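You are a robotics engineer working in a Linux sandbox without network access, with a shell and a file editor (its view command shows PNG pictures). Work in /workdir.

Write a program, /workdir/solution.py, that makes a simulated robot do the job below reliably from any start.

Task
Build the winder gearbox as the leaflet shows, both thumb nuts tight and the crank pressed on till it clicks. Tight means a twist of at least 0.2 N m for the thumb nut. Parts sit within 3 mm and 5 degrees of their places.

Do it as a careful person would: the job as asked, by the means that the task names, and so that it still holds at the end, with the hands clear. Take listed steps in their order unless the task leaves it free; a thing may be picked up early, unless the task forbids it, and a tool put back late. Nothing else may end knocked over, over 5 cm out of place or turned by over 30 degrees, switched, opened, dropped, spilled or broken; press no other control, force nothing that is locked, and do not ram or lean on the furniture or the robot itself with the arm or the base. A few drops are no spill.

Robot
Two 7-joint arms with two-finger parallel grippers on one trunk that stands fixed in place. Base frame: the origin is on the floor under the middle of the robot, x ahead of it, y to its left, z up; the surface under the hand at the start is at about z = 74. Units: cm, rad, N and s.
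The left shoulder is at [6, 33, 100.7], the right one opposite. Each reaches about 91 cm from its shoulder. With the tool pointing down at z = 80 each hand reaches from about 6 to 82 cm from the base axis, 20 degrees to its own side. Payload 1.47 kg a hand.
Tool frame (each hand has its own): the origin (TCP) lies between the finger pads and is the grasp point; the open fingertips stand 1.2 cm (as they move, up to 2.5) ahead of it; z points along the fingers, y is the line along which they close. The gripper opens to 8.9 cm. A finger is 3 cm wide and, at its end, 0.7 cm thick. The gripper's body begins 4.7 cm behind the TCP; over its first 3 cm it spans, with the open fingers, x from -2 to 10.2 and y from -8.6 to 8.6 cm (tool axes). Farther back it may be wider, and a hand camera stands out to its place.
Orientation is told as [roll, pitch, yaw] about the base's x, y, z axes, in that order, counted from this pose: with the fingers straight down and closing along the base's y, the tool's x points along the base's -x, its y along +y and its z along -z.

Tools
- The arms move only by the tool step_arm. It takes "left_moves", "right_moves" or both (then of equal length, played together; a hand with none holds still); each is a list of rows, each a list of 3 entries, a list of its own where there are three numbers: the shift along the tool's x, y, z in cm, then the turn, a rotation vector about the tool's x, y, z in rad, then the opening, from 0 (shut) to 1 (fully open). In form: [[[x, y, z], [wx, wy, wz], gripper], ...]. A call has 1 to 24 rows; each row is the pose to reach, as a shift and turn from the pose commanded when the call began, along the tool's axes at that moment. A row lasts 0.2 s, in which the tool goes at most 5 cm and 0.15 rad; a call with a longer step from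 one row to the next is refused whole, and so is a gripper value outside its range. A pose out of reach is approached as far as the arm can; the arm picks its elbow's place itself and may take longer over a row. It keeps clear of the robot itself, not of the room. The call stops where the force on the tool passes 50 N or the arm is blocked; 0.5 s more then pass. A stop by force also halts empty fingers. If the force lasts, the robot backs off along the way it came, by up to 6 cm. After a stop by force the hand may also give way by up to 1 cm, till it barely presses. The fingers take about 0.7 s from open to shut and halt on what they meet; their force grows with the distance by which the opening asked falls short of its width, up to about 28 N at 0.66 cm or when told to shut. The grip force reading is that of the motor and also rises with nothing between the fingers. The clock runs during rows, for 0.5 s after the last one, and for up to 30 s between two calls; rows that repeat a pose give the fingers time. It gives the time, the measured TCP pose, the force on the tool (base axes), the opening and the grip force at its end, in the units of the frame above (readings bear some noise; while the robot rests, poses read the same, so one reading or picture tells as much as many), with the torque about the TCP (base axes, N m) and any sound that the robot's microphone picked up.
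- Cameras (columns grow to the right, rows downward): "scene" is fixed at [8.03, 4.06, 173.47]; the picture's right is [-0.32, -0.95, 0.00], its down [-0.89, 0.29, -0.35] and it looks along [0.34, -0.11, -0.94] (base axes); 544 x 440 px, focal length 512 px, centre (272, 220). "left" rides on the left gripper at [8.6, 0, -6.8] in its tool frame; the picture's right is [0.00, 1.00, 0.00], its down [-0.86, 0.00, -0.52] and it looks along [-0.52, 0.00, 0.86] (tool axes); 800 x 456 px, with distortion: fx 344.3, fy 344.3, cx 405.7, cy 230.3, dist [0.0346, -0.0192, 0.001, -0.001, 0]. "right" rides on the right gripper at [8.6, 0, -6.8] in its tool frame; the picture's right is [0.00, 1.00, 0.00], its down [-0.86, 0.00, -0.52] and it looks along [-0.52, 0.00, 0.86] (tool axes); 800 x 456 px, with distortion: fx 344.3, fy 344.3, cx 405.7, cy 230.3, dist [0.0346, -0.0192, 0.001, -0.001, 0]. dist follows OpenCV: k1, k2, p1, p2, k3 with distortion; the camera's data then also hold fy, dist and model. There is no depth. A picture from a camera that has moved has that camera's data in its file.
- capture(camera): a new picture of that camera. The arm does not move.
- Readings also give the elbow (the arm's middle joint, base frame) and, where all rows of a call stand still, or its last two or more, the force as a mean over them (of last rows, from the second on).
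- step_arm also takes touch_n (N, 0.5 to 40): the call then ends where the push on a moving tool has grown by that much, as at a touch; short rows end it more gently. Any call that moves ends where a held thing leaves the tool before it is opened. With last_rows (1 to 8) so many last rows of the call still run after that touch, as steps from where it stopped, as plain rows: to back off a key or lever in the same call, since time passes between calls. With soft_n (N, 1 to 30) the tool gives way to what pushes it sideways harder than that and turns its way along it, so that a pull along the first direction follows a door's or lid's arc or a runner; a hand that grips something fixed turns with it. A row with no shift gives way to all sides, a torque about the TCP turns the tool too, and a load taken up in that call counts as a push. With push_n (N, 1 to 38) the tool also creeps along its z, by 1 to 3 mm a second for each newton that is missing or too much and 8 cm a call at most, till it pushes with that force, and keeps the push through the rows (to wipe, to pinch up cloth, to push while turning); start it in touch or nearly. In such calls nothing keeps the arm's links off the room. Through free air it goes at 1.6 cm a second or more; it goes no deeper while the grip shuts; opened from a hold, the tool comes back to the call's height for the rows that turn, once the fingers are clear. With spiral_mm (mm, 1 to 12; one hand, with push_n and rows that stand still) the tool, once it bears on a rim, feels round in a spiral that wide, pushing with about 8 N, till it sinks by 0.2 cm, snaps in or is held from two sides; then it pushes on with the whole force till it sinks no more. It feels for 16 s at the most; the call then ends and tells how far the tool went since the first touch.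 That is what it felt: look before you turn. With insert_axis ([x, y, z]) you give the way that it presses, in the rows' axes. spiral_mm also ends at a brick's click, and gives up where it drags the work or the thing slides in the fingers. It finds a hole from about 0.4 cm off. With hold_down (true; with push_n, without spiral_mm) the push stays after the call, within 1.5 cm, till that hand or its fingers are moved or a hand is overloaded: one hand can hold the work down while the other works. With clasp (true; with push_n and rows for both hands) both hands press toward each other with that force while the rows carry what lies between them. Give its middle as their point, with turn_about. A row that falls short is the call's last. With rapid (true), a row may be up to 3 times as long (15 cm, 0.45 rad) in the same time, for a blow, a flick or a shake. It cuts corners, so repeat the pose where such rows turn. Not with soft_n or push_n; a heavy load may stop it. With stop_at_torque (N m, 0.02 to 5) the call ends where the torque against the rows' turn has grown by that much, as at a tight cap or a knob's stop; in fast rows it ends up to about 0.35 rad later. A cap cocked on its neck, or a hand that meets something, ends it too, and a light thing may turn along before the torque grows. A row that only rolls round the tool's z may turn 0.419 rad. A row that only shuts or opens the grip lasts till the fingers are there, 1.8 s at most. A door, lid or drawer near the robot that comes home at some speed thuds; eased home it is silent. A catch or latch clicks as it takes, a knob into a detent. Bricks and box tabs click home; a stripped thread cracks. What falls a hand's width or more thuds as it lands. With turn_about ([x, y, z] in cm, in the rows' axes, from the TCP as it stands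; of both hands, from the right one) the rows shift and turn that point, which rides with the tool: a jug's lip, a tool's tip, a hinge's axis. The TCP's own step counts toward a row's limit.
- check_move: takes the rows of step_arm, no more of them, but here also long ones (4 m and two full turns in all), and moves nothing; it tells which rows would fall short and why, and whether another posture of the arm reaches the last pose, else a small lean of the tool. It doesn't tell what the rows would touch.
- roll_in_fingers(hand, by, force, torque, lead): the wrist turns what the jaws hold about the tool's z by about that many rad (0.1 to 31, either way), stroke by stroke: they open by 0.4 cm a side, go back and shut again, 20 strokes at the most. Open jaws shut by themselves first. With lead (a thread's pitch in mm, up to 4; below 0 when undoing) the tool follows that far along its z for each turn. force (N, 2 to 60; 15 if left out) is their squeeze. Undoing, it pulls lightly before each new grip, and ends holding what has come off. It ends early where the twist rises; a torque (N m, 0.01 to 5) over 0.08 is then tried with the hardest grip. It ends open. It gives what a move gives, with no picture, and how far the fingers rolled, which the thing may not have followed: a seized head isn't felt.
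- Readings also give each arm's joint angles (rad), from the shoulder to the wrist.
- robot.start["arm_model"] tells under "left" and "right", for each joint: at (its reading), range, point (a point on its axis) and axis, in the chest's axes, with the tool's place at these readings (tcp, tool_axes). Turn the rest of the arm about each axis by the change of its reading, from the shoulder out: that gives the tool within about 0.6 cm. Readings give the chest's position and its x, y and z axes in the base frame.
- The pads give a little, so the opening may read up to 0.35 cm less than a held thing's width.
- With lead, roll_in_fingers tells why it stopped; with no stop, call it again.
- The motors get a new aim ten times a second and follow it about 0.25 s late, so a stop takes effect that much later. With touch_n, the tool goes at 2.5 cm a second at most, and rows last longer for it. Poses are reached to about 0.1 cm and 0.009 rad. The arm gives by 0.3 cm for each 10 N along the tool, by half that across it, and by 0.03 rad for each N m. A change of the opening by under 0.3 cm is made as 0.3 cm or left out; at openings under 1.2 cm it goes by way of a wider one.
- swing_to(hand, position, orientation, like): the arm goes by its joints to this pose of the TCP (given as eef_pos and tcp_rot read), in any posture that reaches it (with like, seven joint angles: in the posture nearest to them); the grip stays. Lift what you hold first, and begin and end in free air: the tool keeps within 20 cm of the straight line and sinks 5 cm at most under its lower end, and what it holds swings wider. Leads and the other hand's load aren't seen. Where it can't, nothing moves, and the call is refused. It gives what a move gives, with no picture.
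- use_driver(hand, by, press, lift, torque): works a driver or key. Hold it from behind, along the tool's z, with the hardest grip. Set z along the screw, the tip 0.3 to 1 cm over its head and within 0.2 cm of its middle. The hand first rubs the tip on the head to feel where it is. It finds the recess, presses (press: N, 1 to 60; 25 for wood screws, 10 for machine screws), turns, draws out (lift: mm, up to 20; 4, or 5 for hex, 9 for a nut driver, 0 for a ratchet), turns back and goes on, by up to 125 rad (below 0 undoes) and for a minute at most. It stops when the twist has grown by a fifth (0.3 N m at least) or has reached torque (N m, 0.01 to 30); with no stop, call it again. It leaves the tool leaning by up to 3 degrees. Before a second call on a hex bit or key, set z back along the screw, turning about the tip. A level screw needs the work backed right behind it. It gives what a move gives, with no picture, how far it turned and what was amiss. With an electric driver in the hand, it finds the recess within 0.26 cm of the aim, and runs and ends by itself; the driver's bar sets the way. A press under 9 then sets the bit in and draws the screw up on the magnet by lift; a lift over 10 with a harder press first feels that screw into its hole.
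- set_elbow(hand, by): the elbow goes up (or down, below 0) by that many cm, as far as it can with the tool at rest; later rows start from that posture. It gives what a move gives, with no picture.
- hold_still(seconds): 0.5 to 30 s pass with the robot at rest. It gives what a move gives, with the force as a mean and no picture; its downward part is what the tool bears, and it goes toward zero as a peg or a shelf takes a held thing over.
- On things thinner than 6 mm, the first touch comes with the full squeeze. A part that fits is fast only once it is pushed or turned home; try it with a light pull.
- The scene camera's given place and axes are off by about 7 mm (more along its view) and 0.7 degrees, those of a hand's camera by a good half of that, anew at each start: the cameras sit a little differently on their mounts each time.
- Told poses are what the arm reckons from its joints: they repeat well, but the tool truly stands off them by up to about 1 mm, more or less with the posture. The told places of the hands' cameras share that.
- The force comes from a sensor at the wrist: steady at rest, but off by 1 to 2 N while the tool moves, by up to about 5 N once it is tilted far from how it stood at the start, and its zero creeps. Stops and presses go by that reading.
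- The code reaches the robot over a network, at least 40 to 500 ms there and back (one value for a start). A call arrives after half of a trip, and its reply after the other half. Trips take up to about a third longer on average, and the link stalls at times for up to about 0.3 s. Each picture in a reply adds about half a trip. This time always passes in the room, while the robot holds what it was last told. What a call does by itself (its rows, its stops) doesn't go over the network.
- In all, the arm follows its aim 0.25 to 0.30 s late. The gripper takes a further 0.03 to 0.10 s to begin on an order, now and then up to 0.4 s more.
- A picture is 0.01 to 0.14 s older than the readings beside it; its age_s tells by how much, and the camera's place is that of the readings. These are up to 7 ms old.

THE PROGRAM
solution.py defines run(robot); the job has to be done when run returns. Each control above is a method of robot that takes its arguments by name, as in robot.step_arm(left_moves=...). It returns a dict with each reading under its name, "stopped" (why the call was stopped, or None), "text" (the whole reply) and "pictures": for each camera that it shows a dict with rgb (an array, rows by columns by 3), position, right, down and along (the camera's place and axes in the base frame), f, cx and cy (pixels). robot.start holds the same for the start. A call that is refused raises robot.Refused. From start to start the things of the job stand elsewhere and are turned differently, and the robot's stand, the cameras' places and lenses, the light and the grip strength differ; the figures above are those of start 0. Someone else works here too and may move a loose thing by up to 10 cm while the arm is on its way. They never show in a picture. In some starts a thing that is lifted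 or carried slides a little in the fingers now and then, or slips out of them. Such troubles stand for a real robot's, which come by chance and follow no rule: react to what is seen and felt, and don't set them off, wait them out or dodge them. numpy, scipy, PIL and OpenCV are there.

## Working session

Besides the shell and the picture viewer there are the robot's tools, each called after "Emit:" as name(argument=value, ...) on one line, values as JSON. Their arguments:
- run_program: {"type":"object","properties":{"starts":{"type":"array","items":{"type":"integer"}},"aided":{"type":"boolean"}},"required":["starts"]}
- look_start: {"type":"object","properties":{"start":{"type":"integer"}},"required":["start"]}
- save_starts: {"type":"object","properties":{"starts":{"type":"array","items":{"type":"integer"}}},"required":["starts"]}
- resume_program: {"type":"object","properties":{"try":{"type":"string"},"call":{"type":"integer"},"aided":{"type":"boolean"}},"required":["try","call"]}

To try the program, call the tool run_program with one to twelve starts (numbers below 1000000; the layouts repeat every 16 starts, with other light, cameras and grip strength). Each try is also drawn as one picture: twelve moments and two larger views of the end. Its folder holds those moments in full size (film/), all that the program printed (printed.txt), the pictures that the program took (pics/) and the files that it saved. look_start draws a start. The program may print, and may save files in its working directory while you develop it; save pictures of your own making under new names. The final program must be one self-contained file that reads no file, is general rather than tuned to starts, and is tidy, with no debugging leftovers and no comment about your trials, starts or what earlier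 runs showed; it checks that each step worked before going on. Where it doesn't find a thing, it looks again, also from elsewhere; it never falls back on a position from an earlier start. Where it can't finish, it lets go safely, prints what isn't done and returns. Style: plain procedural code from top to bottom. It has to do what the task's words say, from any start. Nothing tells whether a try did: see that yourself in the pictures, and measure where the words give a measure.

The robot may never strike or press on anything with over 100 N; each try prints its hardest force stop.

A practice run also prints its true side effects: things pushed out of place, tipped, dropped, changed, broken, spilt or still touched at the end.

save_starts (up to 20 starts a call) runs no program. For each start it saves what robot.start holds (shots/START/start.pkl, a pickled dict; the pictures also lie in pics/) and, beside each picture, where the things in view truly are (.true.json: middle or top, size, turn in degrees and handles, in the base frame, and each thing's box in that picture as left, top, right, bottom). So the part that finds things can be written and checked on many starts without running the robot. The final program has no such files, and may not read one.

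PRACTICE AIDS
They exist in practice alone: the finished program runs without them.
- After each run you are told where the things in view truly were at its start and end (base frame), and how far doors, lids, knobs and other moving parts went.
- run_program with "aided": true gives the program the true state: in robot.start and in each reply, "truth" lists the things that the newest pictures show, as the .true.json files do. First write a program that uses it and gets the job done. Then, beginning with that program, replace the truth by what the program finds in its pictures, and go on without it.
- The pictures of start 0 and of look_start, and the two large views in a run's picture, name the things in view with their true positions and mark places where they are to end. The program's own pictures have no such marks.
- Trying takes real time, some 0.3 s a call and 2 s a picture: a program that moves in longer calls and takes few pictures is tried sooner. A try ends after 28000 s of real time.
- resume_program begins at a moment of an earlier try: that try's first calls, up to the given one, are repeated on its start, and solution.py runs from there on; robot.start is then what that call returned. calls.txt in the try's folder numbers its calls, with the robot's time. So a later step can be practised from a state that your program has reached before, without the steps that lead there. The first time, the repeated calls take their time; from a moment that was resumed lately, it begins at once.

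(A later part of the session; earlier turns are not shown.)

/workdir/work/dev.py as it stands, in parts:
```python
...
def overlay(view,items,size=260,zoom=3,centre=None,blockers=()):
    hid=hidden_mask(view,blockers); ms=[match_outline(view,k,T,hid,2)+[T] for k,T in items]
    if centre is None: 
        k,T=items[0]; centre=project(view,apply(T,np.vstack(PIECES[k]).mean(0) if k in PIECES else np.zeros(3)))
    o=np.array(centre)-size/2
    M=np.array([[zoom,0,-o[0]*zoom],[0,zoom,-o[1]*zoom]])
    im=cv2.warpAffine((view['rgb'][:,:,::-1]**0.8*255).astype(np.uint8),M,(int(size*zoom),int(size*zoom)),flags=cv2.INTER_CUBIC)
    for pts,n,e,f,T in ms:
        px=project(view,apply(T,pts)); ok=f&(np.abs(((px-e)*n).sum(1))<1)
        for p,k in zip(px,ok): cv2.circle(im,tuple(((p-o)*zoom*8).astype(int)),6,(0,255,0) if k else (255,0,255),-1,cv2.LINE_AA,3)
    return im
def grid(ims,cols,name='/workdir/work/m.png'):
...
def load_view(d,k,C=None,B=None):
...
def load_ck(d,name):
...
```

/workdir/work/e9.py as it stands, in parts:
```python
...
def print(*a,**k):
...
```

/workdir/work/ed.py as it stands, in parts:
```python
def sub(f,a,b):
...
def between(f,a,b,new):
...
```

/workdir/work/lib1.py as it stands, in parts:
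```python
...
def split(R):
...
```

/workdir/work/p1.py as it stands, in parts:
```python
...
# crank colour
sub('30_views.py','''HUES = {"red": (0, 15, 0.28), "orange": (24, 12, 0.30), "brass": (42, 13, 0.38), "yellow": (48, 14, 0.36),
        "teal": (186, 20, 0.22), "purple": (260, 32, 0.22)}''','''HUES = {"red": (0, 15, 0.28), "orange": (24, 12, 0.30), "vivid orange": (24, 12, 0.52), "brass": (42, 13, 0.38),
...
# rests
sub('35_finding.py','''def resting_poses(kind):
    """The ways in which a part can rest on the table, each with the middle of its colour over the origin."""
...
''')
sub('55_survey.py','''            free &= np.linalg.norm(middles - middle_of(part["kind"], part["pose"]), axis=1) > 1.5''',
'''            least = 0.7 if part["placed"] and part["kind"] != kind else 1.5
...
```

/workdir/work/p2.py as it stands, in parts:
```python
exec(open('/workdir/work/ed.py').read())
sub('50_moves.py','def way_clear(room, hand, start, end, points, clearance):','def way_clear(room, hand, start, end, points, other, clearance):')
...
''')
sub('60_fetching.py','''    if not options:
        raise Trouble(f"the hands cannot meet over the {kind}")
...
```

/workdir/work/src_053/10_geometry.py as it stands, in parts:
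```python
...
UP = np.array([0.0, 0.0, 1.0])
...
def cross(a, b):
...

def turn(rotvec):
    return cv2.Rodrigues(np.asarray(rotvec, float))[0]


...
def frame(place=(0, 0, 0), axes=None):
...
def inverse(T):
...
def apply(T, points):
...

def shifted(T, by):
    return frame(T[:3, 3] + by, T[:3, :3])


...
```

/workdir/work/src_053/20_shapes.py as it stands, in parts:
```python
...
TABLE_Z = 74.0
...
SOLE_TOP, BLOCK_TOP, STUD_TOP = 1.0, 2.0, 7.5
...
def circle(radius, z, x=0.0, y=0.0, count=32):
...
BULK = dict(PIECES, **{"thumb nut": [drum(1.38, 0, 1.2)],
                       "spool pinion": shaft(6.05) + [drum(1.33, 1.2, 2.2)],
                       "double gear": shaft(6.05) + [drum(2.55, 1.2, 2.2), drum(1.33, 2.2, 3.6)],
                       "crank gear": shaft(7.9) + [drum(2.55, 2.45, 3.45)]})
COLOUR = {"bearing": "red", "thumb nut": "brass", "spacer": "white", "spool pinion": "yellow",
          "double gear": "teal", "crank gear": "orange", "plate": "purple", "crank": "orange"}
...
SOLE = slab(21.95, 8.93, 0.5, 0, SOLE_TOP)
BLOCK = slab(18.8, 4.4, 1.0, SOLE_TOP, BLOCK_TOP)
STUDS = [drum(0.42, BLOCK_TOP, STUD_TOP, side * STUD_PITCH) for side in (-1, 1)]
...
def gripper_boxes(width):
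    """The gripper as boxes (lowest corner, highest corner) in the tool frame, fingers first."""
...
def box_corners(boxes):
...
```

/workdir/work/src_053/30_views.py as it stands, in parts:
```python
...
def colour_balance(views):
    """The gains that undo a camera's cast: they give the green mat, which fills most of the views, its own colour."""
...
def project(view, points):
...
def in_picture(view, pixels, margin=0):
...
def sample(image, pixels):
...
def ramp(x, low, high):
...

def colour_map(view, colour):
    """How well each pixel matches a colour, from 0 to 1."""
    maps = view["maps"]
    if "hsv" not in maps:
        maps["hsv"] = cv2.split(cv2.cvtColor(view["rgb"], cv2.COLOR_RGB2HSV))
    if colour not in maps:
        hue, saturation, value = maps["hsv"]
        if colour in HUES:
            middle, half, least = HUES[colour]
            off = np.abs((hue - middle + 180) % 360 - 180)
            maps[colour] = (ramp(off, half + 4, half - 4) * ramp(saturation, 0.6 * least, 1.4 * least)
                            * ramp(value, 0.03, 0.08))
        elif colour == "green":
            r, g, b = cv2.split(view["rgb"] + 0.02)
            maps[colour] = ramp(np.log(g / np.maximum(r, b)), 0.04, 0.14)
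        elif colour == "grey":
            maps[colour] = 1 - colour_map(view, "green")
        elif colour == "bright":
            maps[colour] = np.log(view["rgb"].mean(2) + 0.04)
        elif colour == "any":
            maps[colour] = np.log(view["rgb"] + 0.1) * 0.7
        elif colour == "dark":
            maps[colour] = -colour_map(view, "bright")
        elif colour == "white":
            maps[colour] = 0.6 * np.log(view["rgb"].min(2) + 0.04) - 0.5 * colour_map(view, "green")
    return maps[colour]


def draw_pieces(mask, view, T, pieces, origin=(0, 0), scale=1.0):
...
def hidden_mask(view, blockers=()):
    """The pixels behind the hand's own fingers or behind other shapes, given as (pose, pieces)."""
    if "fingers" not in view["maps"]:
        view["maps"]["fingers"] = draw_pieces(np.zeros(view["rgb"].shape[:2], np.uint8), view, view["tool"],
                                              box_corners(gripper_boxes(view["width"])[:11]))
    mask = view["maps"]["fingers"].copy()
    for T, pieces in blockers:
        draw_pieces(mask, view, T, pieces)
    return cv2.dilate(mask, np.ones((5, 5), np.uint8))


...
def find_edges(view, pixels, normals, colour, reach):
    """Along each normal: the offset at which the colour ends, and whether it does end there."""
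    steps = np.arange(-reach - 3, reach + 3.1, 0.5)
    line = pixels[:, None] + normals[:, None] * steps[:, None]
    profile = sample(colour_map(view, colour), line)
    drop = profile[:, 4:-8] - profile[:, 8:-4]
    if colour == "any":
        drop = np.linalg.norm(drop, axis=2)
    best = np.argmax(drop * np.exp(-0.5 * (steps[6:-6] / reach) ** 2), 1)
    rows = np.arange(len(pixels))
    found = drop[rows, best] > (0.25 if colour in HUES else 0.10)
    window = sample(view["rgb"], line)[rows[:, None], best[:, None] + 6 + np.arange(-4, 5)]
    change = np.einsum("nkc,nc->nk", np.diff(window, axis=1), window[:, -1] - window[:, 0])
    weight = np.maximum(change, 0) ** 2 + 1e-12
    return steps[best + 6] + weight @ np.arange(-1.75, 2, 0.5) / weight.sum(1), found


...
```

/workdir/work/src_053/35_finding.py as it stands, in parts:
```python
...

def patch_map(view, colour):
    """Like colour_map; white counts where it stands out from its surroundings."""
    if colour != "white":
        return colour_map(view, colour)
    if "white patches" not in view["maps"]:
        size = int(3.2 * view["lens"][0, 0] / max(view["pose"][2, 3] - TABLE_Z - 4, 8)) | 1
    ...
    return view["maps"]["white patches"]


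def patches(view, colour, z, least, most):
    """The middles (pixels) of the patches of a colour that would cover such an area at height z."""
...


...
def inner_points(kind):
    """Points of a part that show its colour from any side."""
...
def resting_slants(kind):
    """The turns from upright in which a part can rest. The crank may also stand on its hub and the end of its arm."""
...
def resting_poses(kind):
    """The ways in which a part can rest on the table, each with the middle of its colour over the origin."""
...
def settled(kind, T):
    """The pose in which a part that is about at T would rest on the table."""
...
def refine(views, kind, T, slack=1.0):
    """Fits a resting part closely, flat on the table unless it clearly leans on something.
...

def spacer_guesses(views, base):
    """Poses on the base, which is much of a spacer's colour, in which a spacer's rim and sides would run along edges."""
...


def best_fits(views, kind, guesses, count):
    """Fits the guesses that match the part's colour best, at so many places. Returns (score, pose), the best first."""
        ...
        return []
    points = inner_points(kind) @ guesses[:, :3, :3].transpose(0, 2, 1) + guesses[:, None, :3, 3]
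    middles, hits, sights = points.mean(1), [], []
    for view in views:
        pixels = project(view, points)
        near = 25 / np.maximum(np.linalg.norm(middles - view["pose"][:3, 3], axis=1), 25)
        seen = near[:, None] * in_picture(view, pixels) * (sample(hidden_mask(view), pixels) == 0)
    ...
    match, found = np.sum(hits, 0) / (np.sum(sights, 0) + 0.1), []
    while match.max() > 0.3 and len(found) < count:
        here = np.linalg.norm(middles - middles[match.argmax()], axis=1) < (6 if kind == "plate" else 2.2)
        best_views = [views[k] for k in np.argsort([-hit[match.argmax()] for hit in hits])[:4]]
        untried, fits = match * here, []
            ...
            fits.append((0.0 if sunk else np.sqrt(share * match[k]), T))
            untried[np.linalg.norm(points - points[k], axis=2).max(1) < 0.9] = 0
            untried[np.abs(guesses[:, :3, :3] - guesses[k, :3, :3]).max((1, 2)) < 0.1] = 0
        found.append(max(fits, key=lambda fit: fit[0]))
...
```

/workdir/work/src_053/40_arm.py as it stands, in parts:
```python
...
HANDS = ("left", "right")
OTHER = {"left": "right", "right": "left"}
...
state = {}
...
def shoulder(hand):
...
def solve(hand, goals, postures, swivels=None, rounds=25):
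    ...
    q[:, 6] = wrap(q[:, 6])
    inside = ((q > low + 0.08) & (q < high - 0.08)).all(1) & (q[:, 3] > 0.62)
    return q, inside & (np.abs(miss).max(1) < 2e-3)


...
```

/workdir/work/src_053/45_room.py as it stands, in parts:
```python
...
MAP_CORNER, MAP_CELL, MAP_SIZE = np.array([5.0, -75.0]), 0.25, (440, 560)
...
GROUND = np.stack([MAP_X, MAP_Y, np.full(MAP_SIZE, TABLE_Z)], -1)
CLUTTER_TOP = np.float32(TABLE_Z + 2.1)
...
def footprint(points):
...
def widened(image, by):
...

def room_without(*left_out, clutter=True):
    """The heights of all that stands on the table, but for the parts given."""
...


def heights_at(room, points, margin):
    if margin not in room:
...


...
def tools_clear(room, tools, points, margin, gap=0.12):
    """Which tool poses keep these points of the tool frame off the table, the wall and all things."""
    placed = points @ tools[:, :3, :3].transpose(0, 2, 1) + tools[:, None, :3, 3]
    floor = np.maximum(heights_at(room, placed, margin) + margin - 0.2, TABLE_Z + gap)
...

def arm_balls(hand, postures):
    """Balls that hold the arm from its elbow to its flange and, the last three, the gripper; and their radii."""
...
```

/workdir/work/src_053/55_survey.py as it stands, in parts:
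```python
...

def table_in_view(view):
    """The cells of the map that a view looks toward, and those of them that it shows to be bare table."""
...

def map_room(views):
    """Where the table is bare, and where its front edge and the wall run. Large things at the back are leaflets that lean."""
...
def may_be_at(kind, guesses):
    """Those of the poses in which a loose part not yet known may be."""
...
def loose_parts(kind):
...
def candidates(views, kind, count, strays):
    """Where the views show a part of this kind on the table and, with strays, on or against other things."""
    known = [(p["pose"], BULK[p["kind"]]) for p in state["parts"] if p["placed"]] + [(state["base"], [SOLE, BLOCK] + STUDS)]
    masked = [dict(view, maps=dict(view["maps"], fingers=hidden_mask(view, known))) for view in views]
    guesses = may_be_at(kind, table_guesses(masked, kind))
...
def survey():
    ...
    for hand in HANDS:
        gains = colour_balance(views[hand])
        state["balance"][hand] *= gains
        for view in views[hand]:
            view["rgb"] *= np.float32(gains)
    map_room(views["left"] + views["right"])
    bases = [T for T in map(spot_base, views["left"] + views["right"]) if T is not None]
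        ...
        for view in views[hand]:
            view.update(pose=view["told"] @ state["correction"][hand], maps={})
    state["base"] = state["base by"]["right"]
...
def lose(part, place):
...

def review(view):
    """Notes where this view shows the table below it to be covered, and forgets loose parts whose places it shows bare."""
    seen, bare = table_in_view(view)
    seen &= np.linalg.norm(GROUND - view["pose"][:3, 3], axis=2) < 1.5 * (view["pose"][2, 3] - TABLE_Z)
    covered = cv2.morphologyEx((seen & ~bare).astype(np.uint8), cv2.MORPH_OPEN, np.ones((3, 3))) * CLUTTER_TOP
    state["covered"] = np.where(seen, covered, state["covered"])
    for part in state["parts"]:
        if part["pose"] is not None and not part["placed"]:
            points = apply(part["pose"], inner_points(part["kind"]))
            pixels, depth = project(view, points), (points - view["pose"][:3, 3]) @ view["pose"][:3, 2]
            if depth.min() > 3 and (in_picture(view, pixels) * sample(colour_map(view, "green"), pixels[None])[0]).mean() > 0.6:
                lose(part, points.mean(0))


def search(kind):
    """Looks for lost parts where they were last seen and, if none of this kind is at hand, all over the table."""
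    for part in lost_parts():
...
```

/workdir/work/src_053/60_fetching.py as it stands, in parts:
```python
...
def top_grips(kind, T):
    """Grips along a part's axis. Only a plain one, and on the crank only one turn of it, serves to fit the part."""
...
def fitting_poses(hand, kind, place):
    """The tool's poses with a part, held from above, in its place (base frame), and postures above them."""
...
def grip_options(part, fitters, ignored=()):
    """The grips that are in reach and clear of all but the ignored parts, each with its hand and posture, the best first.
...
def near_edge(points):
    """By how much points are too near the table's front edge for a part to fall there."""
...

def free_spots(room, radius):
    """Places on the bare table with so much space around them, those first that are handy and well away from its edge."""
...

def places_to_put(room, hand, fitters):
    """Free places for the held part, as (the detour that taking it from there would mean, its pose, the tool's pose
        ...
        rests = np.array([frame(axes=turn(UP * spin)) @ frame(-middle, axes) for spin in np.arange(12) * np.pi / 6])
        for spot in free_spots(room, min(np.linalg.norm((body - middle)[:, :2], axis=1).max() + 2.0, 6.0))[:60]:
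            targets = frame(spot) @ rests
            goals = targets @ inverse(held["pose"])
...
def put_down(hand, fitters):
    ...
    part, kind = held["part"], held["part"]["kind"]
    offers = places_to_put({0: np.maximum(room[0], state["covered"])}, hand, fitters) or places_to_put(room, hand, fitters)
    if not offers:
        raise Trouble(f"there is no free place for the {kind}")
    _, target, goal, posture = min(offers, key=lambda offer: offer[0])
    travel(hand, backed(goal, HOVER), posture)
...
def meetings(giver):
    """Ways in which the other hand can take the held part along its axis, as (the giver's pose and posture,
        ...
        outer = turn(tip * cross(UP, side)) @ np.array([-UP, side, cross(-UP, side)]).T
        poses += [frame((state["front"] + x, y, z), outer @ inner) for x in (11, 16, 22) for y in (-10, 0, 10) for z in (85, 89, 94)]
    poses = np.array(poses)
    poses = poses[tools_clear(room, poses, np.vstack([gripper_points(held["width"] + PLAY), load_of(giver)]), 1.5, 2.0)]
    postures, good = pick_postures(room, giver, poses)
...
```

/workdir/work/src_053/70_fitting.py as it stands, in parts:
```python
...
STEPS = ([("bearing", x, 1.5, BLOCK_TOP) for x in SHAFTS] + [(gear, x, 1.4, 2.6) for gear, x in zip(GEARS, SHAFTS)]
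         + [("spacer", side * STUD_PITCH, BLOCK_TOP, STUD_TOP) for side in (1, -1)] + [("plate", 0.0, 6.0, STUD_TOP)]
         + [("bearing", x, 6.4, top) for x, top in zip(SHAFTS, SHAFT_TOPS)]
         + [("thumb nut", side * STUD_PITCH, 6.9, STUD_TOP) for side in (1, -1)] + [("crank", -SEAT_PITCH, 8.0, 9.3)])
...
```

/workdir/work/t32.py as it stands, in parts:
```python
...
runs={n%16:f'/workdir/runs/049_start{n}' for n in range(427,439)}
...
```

```bash
cd /workdir && python - <<'EOF'
exec(open('/workdir/work/ed.py').read())
sub('30_views.py','"""How well each pixel matches a colour. As "white patches", white counts where it stands out from its surroundings."""','"""How well each pixel matches a colour. White counts where it stands out from its surroundings."""')
sub('30_views.py','''    return ramp(cv2.morphologyEx(white, cv2.MORPH_TOPHAT, np.ones((size, size), np.uint8)), 0.2, 0.5) * ramp(saturation, 0.36, 0.22)
''','''    raised = cv2.morphologyEx(white, cv2.MORPH_TOPHAT, np.ones((size, size), np.uint8))
    return ramp(raised, 0.2, 0.5) * ramp(saturation, 0.36, 0.22)
''')
sub('30_views.py','''    return {"told": told, "pose": told @ correction, "image": picture["rgb"], "balance": balance, "key": object(),
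            "lens": lens, "dist": np.array(picture.get("dist", np.zeros(5)), float), "tool": tool_pose, "width": width}
''','''    return {"image": picture["rgb"], "balance": balance, "key": object(), "told": told, "pose": told @ correction, "lens": lens,
            "dist": np.array(picture.get("dist", np.zeros(5)), float), "tool": tool_pose, "width": width, "hidden": None}
''')
between('30_views.py','    if "fingers" not in view["maps"]:','    for T, pieces in blockers:','''    if view["hidden"] is None:
        view["hidden"] = draw_pieces(np.zeros(view["image"].shape[:2], np.uint8), view, view["tool"],
                                     box_corners(gripper_boxes(view["width"])[:11]))
    mask = view["hidden"].copy()
''')
sub('30_views.py','sample(view["rgb"], line)','sample(colour_map(view, "rgb"), line)')
between('35_finding.py','def patch_map','def patches','')
s=open('/workdir/src/35_finding.py').read().replace('patch_map(','colour_map('); open('/workdir/src/35_finding.py','w').write(s)
sub('55_survey.py','dict(view, maps=dict(view["maps"], fingers=hidden_mask(view, known)))','dict(view, hidden=hidden_mask(view, known))')
sub('55_survey.py','''        gains = colour_balance(views[hand])
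        state["balance"][hand] *= gains
        for view in views[hand]:
            view["rgb"] *= np.float32(gains)
''','''        state["balance"][hand] = state["balance"][hand] * colour_balance(views[hand])
        for view in views[hand]:
            view.update(balance=state["balance"][hand], key=object())
''')
sub('55_survey.py','state["correction"][hand], maps={})','state["correction"][hand], hidden=None)')
# batches
sub('10_geometry.py','def turn(rotvec):','''def in_batches(function, items, size):
    """Runs a function of many items on so many of them at a time, which keeps its arrays small."""
    return np.concatenate([function(batch) for batch in np.array_split(items, 1 + len(items) // size)])


def turn(rotvec):''')
sub('10_geometry.py','def shifted(T, by):','''def apply_each(poses, points):
    return points @ poses[:, :3, :3].transpose(0, 2, 1) + poses[:, None, :3, 3]


def shifted(T, by):''')
between('45_room.py','    placed = points @ tools','def arm_balls','''    def clear(batch):
        placed = apply_each(batch, points)
        floor = np.maximum(heights_at(room, placed, margin) + margin - 0.2, TABLE_Z + gap)
        return ((placed[..., 2] > floor) & (placed[..., 1] > state["wall"] + 1.0 + margin)).all(1)

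    return in_batches(clear, tools, 200)


''')
between('35_finding.py','def spacer_guesses','def best_fits','''def spacer_contrast(views, poses):
    """For each pose, how well a spacer's rim and sides would run along edges."""
    axes, contrast = poses[:, None, :3, 2], np.zeros(len(poses))
    for view in views:
        sight = poses[:, None, :3, 3] + 2 * axes - view["pose"][:3, 3]
        across = np.cross(axes, sight)
        across /= np.linalg.norm(across, axis=2, keepdims=True)
        radial = circle(1, 0, count=8) @ poses[:, :3, :3].transpose(0, 2, 1)
        outward = np.concatenate([radial] + [across, -across] * 4, 1)
        heights = np.c_[np.repeat(4.0 * ((sight * axes).sum(2) < 0), 8, 1), np.tile(np.arange(8) * 0.45 + 0.4, (len(poses), 1))]
        inner, outer = [project(view, poses[:, None, :3, 3] + heights[..., None] * axes + radius * outward)
                        for radius in (0.62, 0.98)]
        bright = colour_map(view, "bright")
        step = np.abs(sample(bright, inner) - sample(bright, outer)) * sample(colour_map(view, "white"), inner)
        contrast += (ramp(step, 0.03, 0.2) * in_picture(view, inner)).mean(1)
    return contrast


def spacer_guesses(views, base):
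    """Likely poses of a spacer on the base, which is much of its colour."""
    rests = resting_poses("spacer")[:13]
    places = np.array([(x, y, BLOCK_TOP if abs(x) < 9.4 and abs(y) < 2.2 else SOLE_TOP)
                       for x in np.arange(-11, 11.1, 0.25) for y in np.arange(-4.5, 4.6, 0.25)])
    poses = np.concatenate([base @ frame(place - TABLE_Z * UP) @ rests for place in places])
    return poses[np.argsort(-in_batches(lambda batch: spacer_contrast(views, batch), poses, 8000))[:25]]


def colour_match(view, kind, poses):
    """For each pose, how much of the part the view would show in its colour, and how much at all. Far views count less."""
    points = apply_each(poses, inner_points(kind))
    pixels = project(view, points)
    near = 25 / np.maximum(np.linalg.norm(points.mean(1) - view["pose"][:3, 3], axis=1), 25)
    seen = near[:, None] * in_picture(view, pixels) * (sample(hidden_mask(view), pixels) == 0)
    return np.c_[(seen * sample(colour_map(view, COLOUR[kind]), pixels)).mean(1), seen.mean(1)]


''')
between('35_finding.py','    points = inner_points(kind) @ guesses','    while match.max() > 0.3','''    points = inner_points(kind)
    middles = guesses[:, :3] @ np.append(points.mean(0), 1)
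    hits, sights = np.transpose([in_batches(lambda batch: colour_match(view, kind, batch), guesses, 2000) for view in views])
    match, found = hits.sum(1) / (sights.sum(1) + 0.1), []
''')
sub('35_finding.py','np.argsort([-hit[match.argmax()] for hit in hits])[:4]','np.argsort(-hits[match.argmax()])[:4]')
sub('35_finding.py','''            untried[np.linalg.norm(points - points[k], axis=2).max(1) < 0.9] = 0
''','''            apart = in_batches(lambda batch: np.linalg.norm(apply_each(batch - guesses[k], points), axis=2).max(1), guesses, 2000)
            untried[apart < 0.9] = 0
''')
EOF
sed -i "s/(view\['rgb'\]\[/(np.clip(new_map(view,'rgb'),0,1)[/" work/dev.py
python /tmp/q.py > /tmp/after.txt; cat /tmp/after.txt
```

```text
import 104 MB peak 104 now 0.8 []
views 127 MB peak 128 now 1.0 []
calib 217 MB peak 217 now 2.3 []
room 233 MB peak 228 now 3.1 []
plate 239 MB peak 239 now 4.7 [0.694]
double gear 239 MB peak 239 now 11.4 [0.723]
crank gear 239 MB peak 239 now 18.2 [0.791, 0.293, 0.287, 0.198]
crank 239 MB peak 225 now 19.0 [0.956, 0.366, 0.308]
spool pinion 239 MB peak 237 now 27.3 [0.812, 0.283, 0.266, 0.258]
bearing 239 MB peak 237 now 28.1 [0.853, 0.839, 0.833, 0.741]
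thumb nut 241 MB peak 234 now 30.4 [0.961, 0.837, 0.657, 0.26]
spacer 250 MB peak 242 now 34.1 [0.821, 0.819, 0.591, 0.524]
plate strays 250 MB peak 247 now 39.0 [0.694, 0.628, 0.315, 0.166]
double gear strays 250 MB peak 232 now 54.3 [0.723, 0.648, 0.266]
crank gear strays 250 MB peak 237 now 65.7 [0.791, 0.745, 0.643, 0.293]
crank strays 253 MB peak 233 now 69.6 [0.956, 0.898, 0.385, 0.366]
spool pinion strays 253 MB peak 244 now 84.8 [0.812, 0.733, 0.283, 0.266]
bearing strays 253 MB peak 244 now 88.3 [0.853, 0.839, 0.835, 0.833]
thumb nut strays 253 MB peak 246 now 98.3 [0.961, 0.871, 0.837, 0.808]
spacer strays 261 MB peak 260 now 112.9 [0.821, 0.819, 0.751, 0.73]
grips 261 MB peak 261 now 156.3 []
```

```bash
cd /workdir && python - <<'EOF'
exec(open('/workdir/work/ed.py').read())
sub('30_views.py','> 6e7:','> 5e7:')
sub('40_arm.py','& (q[:, 3] > 0.62)','& (q[:, 3] > 0.62) & (q[:, 3] < 2.95)')
between('55_survey.py','def table_in_view','def map_room','''def table_in_view(view, blockers=()):
    """The cells of the map that a view looks toward, and those of them that it shows to be bare table."""
    pixels = project(view, GROUND)
    seen = (in_picture(view, pixels) & ((GROUND - view["pose"][:3, 3]) @ view["pose"][:3, 2] > 1)
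            & (sample(widened(hidden_mask(view, blockers), 2.0), pixels) == 0))
    return seen, seen & (sample(cv2.blur(colour_map(view, "green"), (3, 3)), pixels) > 0.6)


''')
between('55_survey.py','def review','def search','''def review(view):
    """Forgets loose parts whose places a view shows bare, and notes where else it shows the table below it bare or covered."""
    for part in state["parts"]:
        if part["pose"] is not None and not part["placed"]:
            points = apply(part["pose"], inner_points(part["kind"]))
            pixels, depth = project(view, points), (points - view["pose"][:3, 3]) @ view["pose"][:3, 2]
            if depth.min() > 3 and (in_picture(view, pixels) * sample(colour_map(view, "green"), pixels[None])[0]).mean() > 0.6:
                lose(part, points.mean(0))
    seen, bare = table_in_view(view, known_shapes(state["parts"]))
    seen &= np.linalg.norm(GROUND - view["pose"][:3, 3], axis=2) < 1.5 * (view["pose"][2, 3] - TABLE_Z)
    covered = cv2.morphologyEx((seen & ~bare).astype(np.uint8), cv2.MORPH_OPEN, np.ones((3, 3))) * CLUTTER_TOP
    state["covered"] = np.where(seen, covered, state["covered"])
    state["bare"] |= seen & bare & state["table"]


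''')
sub('55_survey.py','''    known = [(p["pose"], BULK[p["kind"]]) for p in state["parts"] if p["placed"]] + [(state["base"], [SOLE, BLOCK] + STUDS)]
''','''    known = known_shapes([part for part in state["parts"] if part["placed"]])
''')
between('45_room.py','def room_without','def heights_at','''def known_shapes(parts):
    """These parts, as far as their poses are known, and the base, each as (pose, pieces)."""
    shapes = [(part["pose"], BULK[part["kind"]]) for part in parts if part["pose"] is not None]
    return shapes + [(state["base"], [SOLE, BLOCK] + STUDS)] if "base" in state else shapes


def room_without(*left_out, clutter=True):
    """The heights of all that stands on the table, but for the parts given."""
    heights = np.maximum(state["tall"], state["clutter"] * clutter).astype(np.float32)
    for T, pieces in known_shapes([part for part in state["parts"] if not any(part is p for p in left_out)]):
        for piece in pieces:
            points = apply(T, piece)
            heights = np.maximum(heights, footprint(points) * np.float32(points[:, 2].max()))
    return {0: heights}


''')
between('60_fetching.py','def free_spots','def places_to_put','''def far_off(hand, points):
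    """By how much points are too far away for a hand to work there with ease."""
    return np.maximum(np.linalg.norm((points - shoulder(hand))[..., :2], axis=-1) - 66, 0)


def free_spots(room, radius, hand, fitters):
    """Places on the bare table with so much space around them, those first that are well away from its edge and handy
    both for this hand and for one that can fit the part."""
    free = (state["bare"] & (room[0] == 0)).astype(np.uint8)
    space = cv2.distanceTransform(free, cv2.DIST_L2, 5)[::12, ::12] * MAP_CELL
    spots, spare = GROUND[::12, ::12][space > radius], space[space > radius] - radius
    stretch = 4 * far_off(hand, spots) + 6 * np.min([far_off(fitter, spots) for fitter in fitters or [hand]], 0)
    cost = np.linalg.norm(spots - [50, 0, TABLE_Z], axis=1) + 4 * near_edge(spots) + stretch - 3 * np.minimum(spare, 3)
    return spots[np.argsort(cost)]


''')
sub('60_fetching.py','''        for spot in free_spots(room, min(np.linalg.norm((body - middle)[:, :2], axis=1).max() + 2.0, 6.0))[:60]:
''','''        radius = min(np.linalg.norm((body - middle)[:, :2], axis=1).max() + 2.0, 6.0)
        for spot in free_spots(room, radius, hand, fitters)[:60]:
''')
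sub('60_fetching.py','''    offers = places_to_put({0: np.maximum(room[0], state["covered"])}, hand, fitters) or places_to_put(room, hand, fitters)
''','''    offers = places_to_put({0: np.maximum(room[0], state["covered"])}, hand, fitters)
    if not any(offer[0] == 0 or not fitters for offer in offers):
        offers += places_to_put(room, hand, fitters)
''')
sub('60_fetching.py','''        poses += [frame((state["front"] + x, y, z), outer @ inner) for x in (11, 16, 22) for y in (-10, 0, 10) for z in (85, 89, 94)]
''','''        poses += [frame((state["front"] + x, y, z), outer @ inner)
                  for x in (11, 16, 22) for y in (-10, 0, 10) for z in (85, 89, 94)]
''')
EOF
cat > work/t34.py <<'EOF'
exec(open('/workdir/work/t32.py').read().split("if __name__")[0])
import os,multiprocessing as mp,sys
def job(L):
    out=[]
    cases=[('crank','14',None),('spacer','6','lie'),('spool pinion','3','lie'),('double gear','4','lie'),('crank gear','5','lie'),('bearing','0','far'),('bearing','10','far'),('thumb nut','12','far'),('spacer','6','far'),('spool pinion','3','far'),('double gear','4','far'),('crank gear','5','far')]
    for kind,ck,how in cases:
        load_ck(runs[L],ck if os.path.exists(runs[L]+'/ck_'+ck+'.pkl') else '12'); state['now']={h+'_joint angles':state['parked'][h] for h in HANDS}
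        place=[np.array([x,0,z]) for k,x,z,_ in STEPS if k==kind][0]
        fitters=[h for h in HANDS if len(fitting_poses(h,kind,place)[0])]
        if not loose_parts(kind): continue
        part=loose_parts(kind)[0]
        if how=='lie':
            spot=free_spots(room_without(),5,'left',['right'])[0]; R=turn(UP*L)@resting_slants(kind)[-1]; part['pose']=settled(kind,frame(spot,R))
        if how=='far':
            if len(fitters)==2: continue
            o=[g for g in grip_options(part,[OTHER[fitters[0]]]) if g['hand']!=fitters[0]]
            if not o:
                g=top_grips(kind,frame((40,0,74)))[0]; part['pose']=frame((40,0,74)); o=[dict(g,hand=OTHER[fitters[0]])]
            o=[dict(o[0],sequel='put down')]
        else: o=grip_options(part,fitters)
        if not o: out.append((kind[:8],'NOGRIP')); continue
        g=o[0]; hand=g['hand']
        state['held'][hand]=dict(g,part=part,pose=inverse(g['tool'])@part['pose'],tries=1); part['pose']=None
        if g['sequel']=='hand over':
            m=meetings(hand); 
            out.append((kind[:8],hand[0],len(m)))
        else:
            of=places_to_put(room_without(),hand,fitters); b=min(of,key=lambda o:o[0])
            out.append((kind[:8],hand[0],'put',b[0],len(of),(b[1][:2,3]-[state['front'],0]).round().astype(int).tolist()))
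    return L,round(state['front']),out
if __name__=='__main__':
    with mp.Pool(2) as p:
        for r in p.imap(job,range(16)): print(*r,flush=True)
EOF
time timeout 570 python work/t34.py
```

```text
0 23 [('crank', 'l', 135), ('spacer', 'r', 597), ('spool pi', 'r', 575), ('double g', 'r', 489), ('crank ge', 'r', 494)]
1 33 [('crank', 'r', 185), ('spacer', 'l', 842), ('spool pi', 'l', 845), ('double g', 'r', 847), ('crank ge', 'r', 739), ('bearing', 'l', 'put', 0, 1, [20, 3]), ('bearing', 'l', 'put', 0, 1, [20, 3]), ('thumb nu', 'l', 'put', 0, 1, [20, 3]), ('spacer', 'l', 'put', 0, 1, [20, 3]), ('spool pi', 'l', 'put', 0, 1, [20, 3])]
2 33 [('crank', 'r', 214), ('spacer', 'l', 869), ('spool pi', 'l', 885), ('double g', 'l', 829), ('crank ge', 'l', 872), ('bearing', 'l', 'put', 0, 1, [14, -12]), ('bearing', 'l', 'put', 0, 1, [14, -12]), ('thumb nu', 'l', 'put', 0, 1, [14, -15]), ('spacer', 'l', 'put', 0, 1, [14, -12]), ('spool pi', 'l', 'put', 0, 1, [14, -12]), ('double g', 'l', 'put', 0, 1, [14, -15])]
3 33 [('crank', 'l', 165), ('spacer', 'l', 677), ('spool pi', 'r', 693), ('double g', 'r', 682), ('crank ge', 'r', 708), ('thumb nu', 'l', 'put', 0, 1, [17, -3]), ('spacer', 'l', 'put', 0, 1, [17, -3])]
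4 29 [('crank', 'r', 201), ('spacer', 'l', 833), ('spool pi', 'l', 816), ('double g', 'r', 680), ('crank ge', 'r', 692), ('bearing', 'l', 'put', 0, 1, [15, -6]), ('bearing', 'l', 'put', 0, 1, [15, -6]), ('thumb nu', 'l', 'put', 0, 1, [15, -6]), ('spacer', 'l', 'put', 0, 1, [15, -6]), ('spool pi', 'l', 'put', 0, 1, [15, -6])]
5 23 [('crank', 'l', 131), ('spacer', 'l', 551), ('spool pi', 'l', 511), ('double g', 'l', 377), ('crank ge', 'l', 422)]
6 43 [('crank', 'l', 168), ('spacer', 'l', 580), ('spool pi', 'l', 528), ('double g', 'l', 425), ('crank ge', 'l', 478), ('bearing', 'l', 'put', 0, 1, [13, -3]), ('bearing', 'l', 'put', 0, 1, [13, -3]), ('thumb nu', 'l', 'put', 0, 1, [13, -3]), ('spacer', 'l', 'put', 0, 1, [13, -3]), ('spool pi', 'l', 'put', 0, 1, [13, -3]), ('double g', 'l', 'put', 0, 1, [13, -3]), ('crank ge', 'l', 'put', 0, 1, [13, -3])]
7 42 [('crank', 'l', 179), ('spacer', 'l', 708), ('spool pi', 'l', 688), ('double g', 'l', 590), ('crank ge', 'l', 658), ('bearing', 'l', 'put', 0, 1, [14, 0]), ('bearing', 'l', 'put', 0, 1, [14, 0]), ('thumb nu', 'l', 'put', 0, 1, [14, 0]), ('spacer', 'l', 'put', 0, 1, [14, 0]), ('spool pi', 'l', 'put', 0, 1, [14, 0]), ('double g', 'l', 'put', 0, 1, [11, -3]), ('crank ge', 'l', 'put', 0, 1, [11, -3])]
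8 33 [('crank', 'l', 165), ('spacer', 'l', 688), ('spool pi', 'r', 738), ('double g', 'r', 732), ('crank ge', 'r', 739), ('thumb nu', 'l', 'put', 0, 1, [17, 0]), ('spacer', 'l', 'put', 0, 1, [17, 0])]
9 29 [('crank', 'l', 146), ('spacer', 'r', 643), ('spool pi', 'r', 624), ('double g', 'r', 555), ('crank ge', 'r', 555)]
10 29 [('crank', 'l', 150), ('spacer', 'r', 640), ('spool pi', 'r', 618), ('double g', 'l', 484), ('crank ge', 'l', 563)]
11 38 [('crank', 'l', 173), ('spacer', 'l', 652), ('spool pi', 'l', 638), ('double g', 'l', 563), ('crank ge', 'l', 583), ('bearing', 'l', 'put', 0, 1, [18, 6]), ('bearing', 'l', 'put', 0, 1, [18, 6]), ('thumb nu', 'l', 'put', 0, 1, [18, 6]), ('spacer', 'l', 'put', 0, 1, [18, 0]), ('spool pi', 'l', 'put', 0, 1, [6, 15])]
12 38 [('crank', 'l', 173), ('spacer', 'l', 669), ('spool pi', 'l', 671), ('double g', 'l', 578), ('crank ge', 'l', 602), ('bearing', 'l', 'put', 0, 1, [15, 0]), ('bearing', 'l', 'put', 0, 1, [15, 0]), ('thumb nu', 'l', 'put', 0, 1, [15, 0]), ('spacer', 'l', 'put', 0, 1, [15, 0]), ('spool pi', 'l', 'put', 0, 1, [15, 0])]
13 28 [('crank', 'l', 172), ('spacer', 'l', 802), ('spool pi', 'r', 694), ('double g', 'r', 609), ('crank ge', 'r', 649), ('thumb nu', 'l', 'put', 0, 1, [16, 3]), ('spacer', 'l', 'put', 0, 1, [16, 3])]
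14 28 [('crank', 'r', 213), ('spacer', 'l', 821), ('spool pi', 'l', 795), ('double g', 'r', 699), ('crank ge', 'r', 709), ('bearing', 'l', 'put', 0, 1, [34, -6]), ('bearing', 'l', 'put', 0, 1, [16, 15]), ('thumb nu', 'l', 'put', 0, 1, [16, 15]), ('spacer', 'l', 'put', 0, 1, [16, -12]), ('spool pi', 'l', 'put', 0, 1, [34, -6])]
15 38 [('crank', 'r', 169), ('spacer', 'l', 666), ('spool pi', 'l', 681), ('double g', 'l', 575), ('crank ge', 'l', 623), ('bearing', 'l', 'put', 0, 1, [15, -12]), ('bearing', 'l', 'put', 0, 1, [15, -12]), ('thumb nu', 'l', 'put', 0, 1, [15, -12]), ('spacer', 'l', 'put', 0, 1, [15, 0]), ('spool pi', 'l', 'put', 0, 1, [15, -12])]
real	1m45.349s
user	3m22.882s
sys	0m1.518s
```

```bash
cd /workdir && grep -nE "candidates spacer|^>>|PICK spacer|SEARCH|CHECKPOINT|^    spacer" runs/053_start476/log.txt | cut -c1-330 | head -70
```

```text
47:   candidates spacer [5, 6, 7, 8, 9, 10, 11, 12, 1, 2, 3, 4, 13, 14, 15, 16] [(0.77, 73.0, 23.5, 76.8, 1.0), (0.58, 84.4, 7.3, 74.8, -0.0), (0.47, 59.2, 12.3, 74.8, 0.0)]
48:   candidates spacer [5, 6, 7, 8, 9, 10, 11, 12, 1, 2, 3, 4, 13, 14, 15, 16] [(0.58, 84.4, 7.3, 74.8, -0.0), (0.52, 59.6, -14.0, 74.8, 0.0), (0.47, 59.2, 12.3, 74.8, 0.0)]
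55:   candidates spacer [17, 18, 19] [(0.47, 64.3, -16.0, 77.0, -0.36), (0.46, 62.6, -17.0, 74.8, 0.0), (0.45, 63.4, -6.4, 76.1, -0.11)]
64:   candidates spacer [20, 21, 22] [(0.51, 58.4, -18.4, 77.7, 0.8), (0.45, 61.6, -17.4, 75.9, 0.43), (0.44, 60.3, -17.2, 75.5, 0.27)]
71:   candidates spacer [23, 24, 25] [(0.65, 47.4, 13.1, 74.8, -0.0), (0.49, 56.5, -6.5, 74.8, 0.0), (0.49, 59.1, -13.6, 76.0, 0.16)]
85:    spacer (array([73.018, 23.513, 76.018]), 0)
86:    spacer (array([48.1 , 12.81, 74.8 ]), 90)
87:CHECKPOINT 0 call 59
122:CHECKPOINT 1 call 82
157:CHECKPOINT 2 call 105
193:CHECKPOINT 3 call 129
221:SEARCH ['spacer']
229:   candidates spacer [38, 39, 40] [(0.54, 59.7, -13.8, 74.8, 0.0), (0.53, 58.7, 13.4, 74.8, 0.0), (0.52, 75.1, 25.2, 74.8, 0.0)]
237:   candidates spacer [38, 39, 40, 41, 42, 43] [(0.59, 60.5, -15.7, 74.8, 0.0), (0.55, 75.0, 25.2, 74.8, 0.0), (0.52, 59.8, -1.1, 74.8, -0.0)]
246:   candidates spacer [38, 39, 40, 41, 42, 43, 44, 45, 46] [(0.52, 68.0, 22.2, 74.8, 0.0), (0.51, 58.7, 13.4, 74.8, 0.0), (0.5, 59.7, -14.2, 74.8, 0.0)]
281:CHECKPOINT 4 call 192
282:SEARCH ['spacer']
283:SEARCH ['spacer']
318:CHECKPOINT 5 call 215
319:SEARCH ['spacer']
320:SEARCH ['spacer']
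356:CHECKPOINT 6 call 239
357:SEARCH ['spacer']
365:   candidates spacer [56, 57, 58] [(0.67, 90.7, 44.0, 74.8, -0.0), (0.6, 90.6, -27.8, 74.8, 0.0), (0.5, 58.7, 14.0, 74.8, 0.0)]
366:PICK spacer [73.018 23.513 74.018] [-0.  0.  1.] -0.0 left put down (0, 0, 2.0) 15.4 -1.83 [-0. -0.  0.]
392:PICK spacer [53. -6. 74.] [0. 0. 1.] -0.524 right fit (0, 0, 2.0) 2.6 2.09 [0. 0. 0.]
419:CHECKPOINT 7 call 281
420:>> Trouble: no spacer is to be had.
421:SEARCH ['spacer']
429:   candidates spacer [65, 66, 67] [(0.57, 69.0, 28.7, 74.8, -0.0), (0.42, 68.1, 20.7, 74.8, -0.0), (0.41, 69.2, 29.7, 76.7, 1.0)]
430:   candidates spacer [65, 66, 67] [(0.57, 69.0, 28.7, 74.8, -0.0), (0.42, 68.1, 20.7, 74.8, -0.0), (0.41, 69.2, 29.7, 76.7, 1.0)]
437:   candidates spacer [65, 66, 67, 68, 69, 70] [(0.56, 68.9, 28.6, 74.8, -0.0), (0.51, 90.5, 51.0, 74.8, -0.0), (0.42, 68.1, 20.7, 74.8, -0.0)]
458:   candidates spacer [71, 72, 73, 74, 75, 76, 77, 78] [(0.57, 59.7, -14.5, 75.3, 0.08), (0.49, 66.8, 2.7, 75.1, 0.12), (0.47, 85.3, 15.5, 74.8, -0.0)]
466:   candidates spacer [79, 80, 81] [(0.53, 59.6, -1.7, 75.8, -0.23), (0.45, 62.9, -17.0, 74.8, 0.0), (0.41, 65.2, -11.7, 76.3, -0.05)]
475:   candidates spacer [82, 83, 84] [(0.44, 60.1, -17.2, 75.3, -0.44), (0.44, 61.6, -16.9, 74.8, 0.0), (0.41, 58.2, -18.5, 77.2, 0.88)]
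483:   candidates spacer [85, 86, 87] [(0.49, 59.2, -14.4, 75.9, 0.08), (0.43, 40.4, 17.3, 74.8, -0.0), (0.43, 50.3, 11.4, 74.8, 0.0)]
490:   candidates spacer [88, 89, 90] [(0.52, 60.4, -13.9, 75.1, -0.12), (0.51, 59.7, -6.3, 75.2, -0.06), (0.49, 48.3, 15.4, 74.8, -0.0)]
497:   candidates spacer [91, 92, 93] [(0.51, 62.8, -17.2, 75.5, 0.08), (0.48, 60.6, -14.5, 76.5, 0.1), (0.46, 73.5, -30.6, 76.6, 1.0)]
506:   candidates spacer [94, 95, 96] [(0.63, 64.6, -16.9, 77.8, 1.0), (0.58, 65.4, -17.9, 76.3, 0.17), (0.55, 58.2, -12.7, 76.7, 0.19)]
513:   candidates spacer [97, 98, 99] [(0.52, 59.7, -15.2, 74.8, 0.0), (0.51, 64.7, 20.7, 80.6, 0.85), (0.49, 84.2, 5.9, 74.8, -0.0)]
520:   candidates spacer [100, 101, 102] [(0.53, 37.9, 11.8, 74.8, 0.0), (0.53, 46.6, 49.3, 74.8, -0.0), (0.49, 67.7, 19.3, 74.8, 0.0)]
527:   candidates spacer [103, 104, 105] [(0.8, 59.6, 24.2, 77.0, 1.0), (0.78, 82.0, -12.8, 74.8, -0.0), (0.51, 59.5, 4.0, 77.7, 1.0)]
528:PICK spacer [59.642 24.206 74.266] [-0.  0.  1.] 0.0 left fit (0, 0, 2.0) 6.5 -1.83 [-0. -0.  0.]
554:CHECKPOINT 8 call 390
589:CHECKPOINT 9 call 413
625:CHECKPOINT 10 call 437
660:CHECKPOINT 11 call 460
669:>> Trouble: the bearing is not where it was.
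671:SEARCH ['bearing']
743:CHECKPOINT 12 call 518
783:CHECKPOINT 13 call 546
824:CHECKPOINT 14 call 575
885:>> The gearbox is built: both thumb nuts are tight and the crank has clicked.
888:CHECKPOINT end call 616
```

```bash
cd /workdir && for d in runs/0{49,53,42}_start*; do n=${d##*start}; echo "$d L$((n%16)) views_at_ck0=$(grep -B100000 'CHECKPOINT 0 ' $d/log.txt | grep -c '^  view') $(grep -E '^    spacer' $d/log.txt | tr -s ' ' | tr '\n' ' ' | cut -c1-200) trouble=$(grep -c '^>> Tr.*spacer' $d/log.txt)"; done 2>/dev/null | sort -k2,2V
```

```text
runs/042_start416 L0 views_at_ck0=16  spacer (array([57.537, 12.659, 75.983]), 0)  spacer (array([37.477, -6.113, 75.988]), 0)  trouble=0
runs/049_start432 L0 views_at_ck0=16  spacer (array([37.488, -6.064, 76.007]), 0)  spacer (array([57.552, 12.834, 75.981]), 0)  trouble=0
runs/053_start464 L0 views_at_ck0=16  spacer (array([37.484, -5.989, 75.975]), 0)  spacer (array([57.601, 12.912, 76.008]), 0)  trouble=0
runs/042_start417 L1 views_at_ck0=16  spacer (array([ 37.258, -11.16 , 76.031]), 0)  spacer (array([67.589, -2.861, 75.955]), 0)  trouble=0
runs/049_start433 L1 views_at_ck0=16  spacer (array([ 37.162, -11.248, 76.064]), 0)  spacer (array([67.455, -2.827, 76.008]), 0)  trouble=0
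runs/053_start465 L1 views_at_ck0=16  spacer (array([ 37.226, -11.101, 75.977]), 0)  spacer (array([67.609, -2.695, 76.014]), 0)  trouble=0
runs/042_start418 L2 views_at_ck0=16  spacer (array([ 67.755, -17.224, 75.981]), 0)  spacer (array([69.231, 13.97 , 75.948]), 0)  trouble=0
runs/049_start434 L2 views_at_ck0=16  spacer (array([ 67.66 , -17.247, 76.1 ]), 0)  spacer (array([69.25 , 13.9 , 76.036]), 0)  trouble=0
runs/053_start466 L2 views_at_ck0=16  spacer (array([ 67.708, -17.247, 75.973]), 0)  spacer (array([69.24 , 13.976, 75.977]), 0)  trouble=0
runs/042_start419 L3 views_at_ck0=16  spacer (array([59.286, 34.151, 75.998]), 0)  spacer (array([72.689, 20.939, 75.969]), 0)  trouble=0
runs/049_start435 L3 views_at_ck0=16  spacer (array([72.651, 20.867, 75.96 ]), 0)  spacer (array([59.269, 34.148, 75.961]), 0)  trouble=0
runs/053_start467 L3 views_at_ck0=16  spacer (array([59.307, 34.221, 76.124]), 0)  spacer (array([72.687, 20.994, 76.059]), 0)  trouble=0
runs/042_start420 L4 views_at_ck0=16  spacer (array([ 45.152, -12.241, 76.072]), 0)  spacer (array([ 61.594, -22.091, 76.108]), 0)  trouble=0
runs/049_start436 L4 views_at_ck0=16  spacer (array([ 45.288, -12.147, 75.997]), 0)  spacer (array([ 61.681, -22.035, 76.043]), 0)  trouble=0
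runs/053_start468 L4 views_at_ck0=16  spacer (array([ 61.659, -22.046, 76.103]), 0)  spacer (array([ 45.292, -12.133, 76.024]), 0)  trouble=1
runs/042_start421 L5 views_at_ck0=16  spacer (array([56.86 , 31.669, 75.999]), 0)  spacer (array([55.067, 35.964, 75.998]), 0)  trouble=0
runs/049_start437 L5 views_at_ck0=16  spacer (array([56.83 , 31.541, 76.034]), 0)  spacer (array([55.036, 35.844, 76.04 ]), 0)  trouble=0
runs/042_start422 L6 views_at_ck0=16  spacer (array([66.606, 30.807, 76.011]), 0)  spacer (array([52.289, 1.326, 76.078]), 0)  trouble=0
runs/049_start438 L6 views_at_ck0=16  spacer (array([52.322, 1.31 , 76.03 ]), 0)  spacer (array([66.658, 30.851, 75.987]), 0)  trouble=0
runs/053_start470 L6 views_at_ck0=16  spacer (array([52.264, 1.367, 76.064]), 0)  spacer (array([66.612, 30.883, 75.966]), 0)  trouble=0
runs/042_start327 L7 views_at_ck0=16  spacer (array([ 57.111, -27.673, 76.076]), 0)  spacer (array([68.853, 13.077, 76.298]), 0)  trouble=0
runs/042_start423 L7 views_at_ck0=16  spacer (array([ 57.002, -27.694, 75.927]), 0)  spacer (array([68.549, 13.246, 76.226]), 0)  trouble=0
runs/053_start471 L7 views_at_ck0=0  trouble=0
runs/042_start424 L8 views_at_ck0=16  spacer (array([70.612, 26.15 , 76.032]), 0)  spacer (array([46.85 , 18.553, 76.006]), 0)  trouble=0
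runs/053_start472 L8 views_at_ck0=16  spacer (array([70.642, 26.128, 76.051]), 0)  spacer (array([46.711, 18.63 , 75.914]), 0)  trouble=0
runs/042_start425 L9 views_at_ck0=16  spacer (array([62.354, -7.404, 76.038]), 0)  spacer (array([34.158, 5.31 , 75.968]), 0)  trouble=0
runs/042_start426 L10 views_at_ck0=16  spacer (array([34.375, 0.237, 75.982]), 0)  spacer (array([66.411, 20.748, 75.997]), 0)  trouble=0
runs/049_start427 L11 views_at_ck0=16  spacer (array([72.586, 25.511, 75.945]), 0)  spacer (array([71.199, 5.062, 76.013]), 0)  trouble=0
runs/053_start475 L11 views_at_ck0=16  spacer (array([71.242, 4.919, 75.964]), 0)  spacer (array([72.517, 25.341, 75.897]), 0)  trouble=0
runs/049_start428 L12 views_at_ck0=37  spacer (array([73.269, 23.659, 75.843]), 0)  spacer (array([59.739, 24.409, 76.255]), 0)  trouble=0
runs/053_start476 L12 views_at_ck0=25  spacer (array([73.018, 23.513, 76.018]), 0)  spacer (array([48.1 , 12.81, 74.8 ]), 90)  trouble=1
runs/049_start429 L13 views_at_ck0=19  spacer (array([43.321, 16.369, 76.008]), 0)  spacer (array([39.406, 0.324, 76.039]), 0)  trouble=0
runs/053_start477 L13 views_at_ck0=16  spacer (array([43.379, 16.444, 76.041]), 0)  spacer (array([39.445, 0.406, 75.945]), 0)  trouble=0
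runs/049_start430 L14 views_at_ck0=16  spacer (array([ 61.284, -13.046, 76.167]), 0)  spacer (array([46.473, 18.039, 76.027]), 0)  trouble=0
runs/049_start431 L15 views_at_ck0=16  spacer (array([84.736, 15.408, 76.027]), 0)  spacer (array([73.279, 2.476, 75.927]), 0)  trouble=0
runs/053_start479 L15 views_at_ck0=16  spacer (array([84.775, 15.438, 76.066]), 0)  spacer (array([73.246, 2.42 , 76.05 ]), 0)  trouble=0
```

```bash
cd /workdir && cat > /tmp/q2.py <<'EOF'
exec(open('/workdir/work/dev.py').read())
d='/workdir/runs/053_start476'; n=load_ck(d,'0'); 
vs=[load_view(d,k,state['correction'],state['balance']) for k in range(1,17)]
T=frame((59.642,24.206,74.25))
ims=[]
for v in vs:
    px=project(v,T[:3,3]+2*UP)
    if in_picture(v,px,10):
        ims.append(overlay(v,[('spacer',T)],110,3)); print(v['id'],refine([v],'spacer',T,0.2)[1])
grid(ims,4)
for p in state['parts']:
    if p['kind']=='spacer': p['pose']=None
t=time.process_time()
poses=np.tile(np.eye(4),((state['table']&~state['bare']&(state['tall']==0)).sum(),1,1)); poses[:,:3,3]=GROUND[state['table']&~state['bare']&(state['tall']==0)]
print(len(poses)); poses=may_be_at('spacer',poses); print(len(poses))
c=in_batches(lambda b:spacer_contrast(vs,b),poses,8000); o=np.argsort(-c)[:40]
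print(np.c_[poses[o,:2,3],c[o]],time.process_time()-t)
print([(round(s,2),T[:3,3]) for s,T in best_fits(vs,'spacer',poses[o],4)])
EOF
python /tmp/q2.py
```

```text
2 0.711864406779661
5 0.7962962962962963
6 0.8727272727272727
7 0.8367346938775511
8 0.8490566037735849
9 0.9655172413793104
17958
16220
[[ 59.75  -12.5     7.184]
 [ 59.75  -12.75    7.081]
 [ 59.75  -11.75    7.034]
 [ 59.75  -12.      6.926]
 [ 59.75  -12.25    6.677]
 [ 59.75  -14.      6.622]
 [ 59.75  -13.      6.616]
 [ 63.5   -10.5     6.457]
 [ 59.75  -13.25    6.408]
 [ 59.75  -10.75    6.378]
 [ 60.25  -13.      6.376]
 [ 59.75  -14.25    6.374]
 [ 61.25  -10.      6.257]
 [ 60.25  -12.5     6.256]
 [ 60.    -12.5     6.251]
 [ 61.25   -6.75    6.238]
 [ 63.25   -6.75    6.221]
 [ 59.75  -13.75    6.215]
 [ 59.75  -10.5     6.211]
 [ 59.75   -1.      6.143]
 [ 63.     -6.75    6.142]
 [ 59.75  -13.5     6.141]
 [ 63.25   -7.      6.134]
 [ 59.75   -8.75    6.069]
 [ 59.75   -9.      6.069]
 [ 63.5    -6.75    6.056]
 [ 59.75   -8.25    6.05 ]
 [ 59.75   -8.5     6.045]
 [ 61.25   -7.      6.04 ]
 [ 59.75  -11.25    6.03 ]
 [ 59.75  -10.25    6.016]
 [ 61.5   -10.      6.015]
 [ 59.75  -11.5     6.012]
 [ 60.    -12.75    5.985]
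 [ 60.    -13.      5.984]
 [ 61.5    -9.75    5.964]
 [ 59.75   -1.5     5.951]
 [ 60.25  -12.      5.945]
 [ 61.25  -10.25    5.94 ]
 [ 59.75  -11.      5.931]] 1.6524856739999998
[(np.float64(0.41), array([ 60.204, -12.479,  73.701])), (np.float64(0.37), array([59.588, -8.269, 74.132])), (0.0, array([59.809, -1.011, 73.572])), (0.0, array([63.173, -6.89 , 73.567]))]
```

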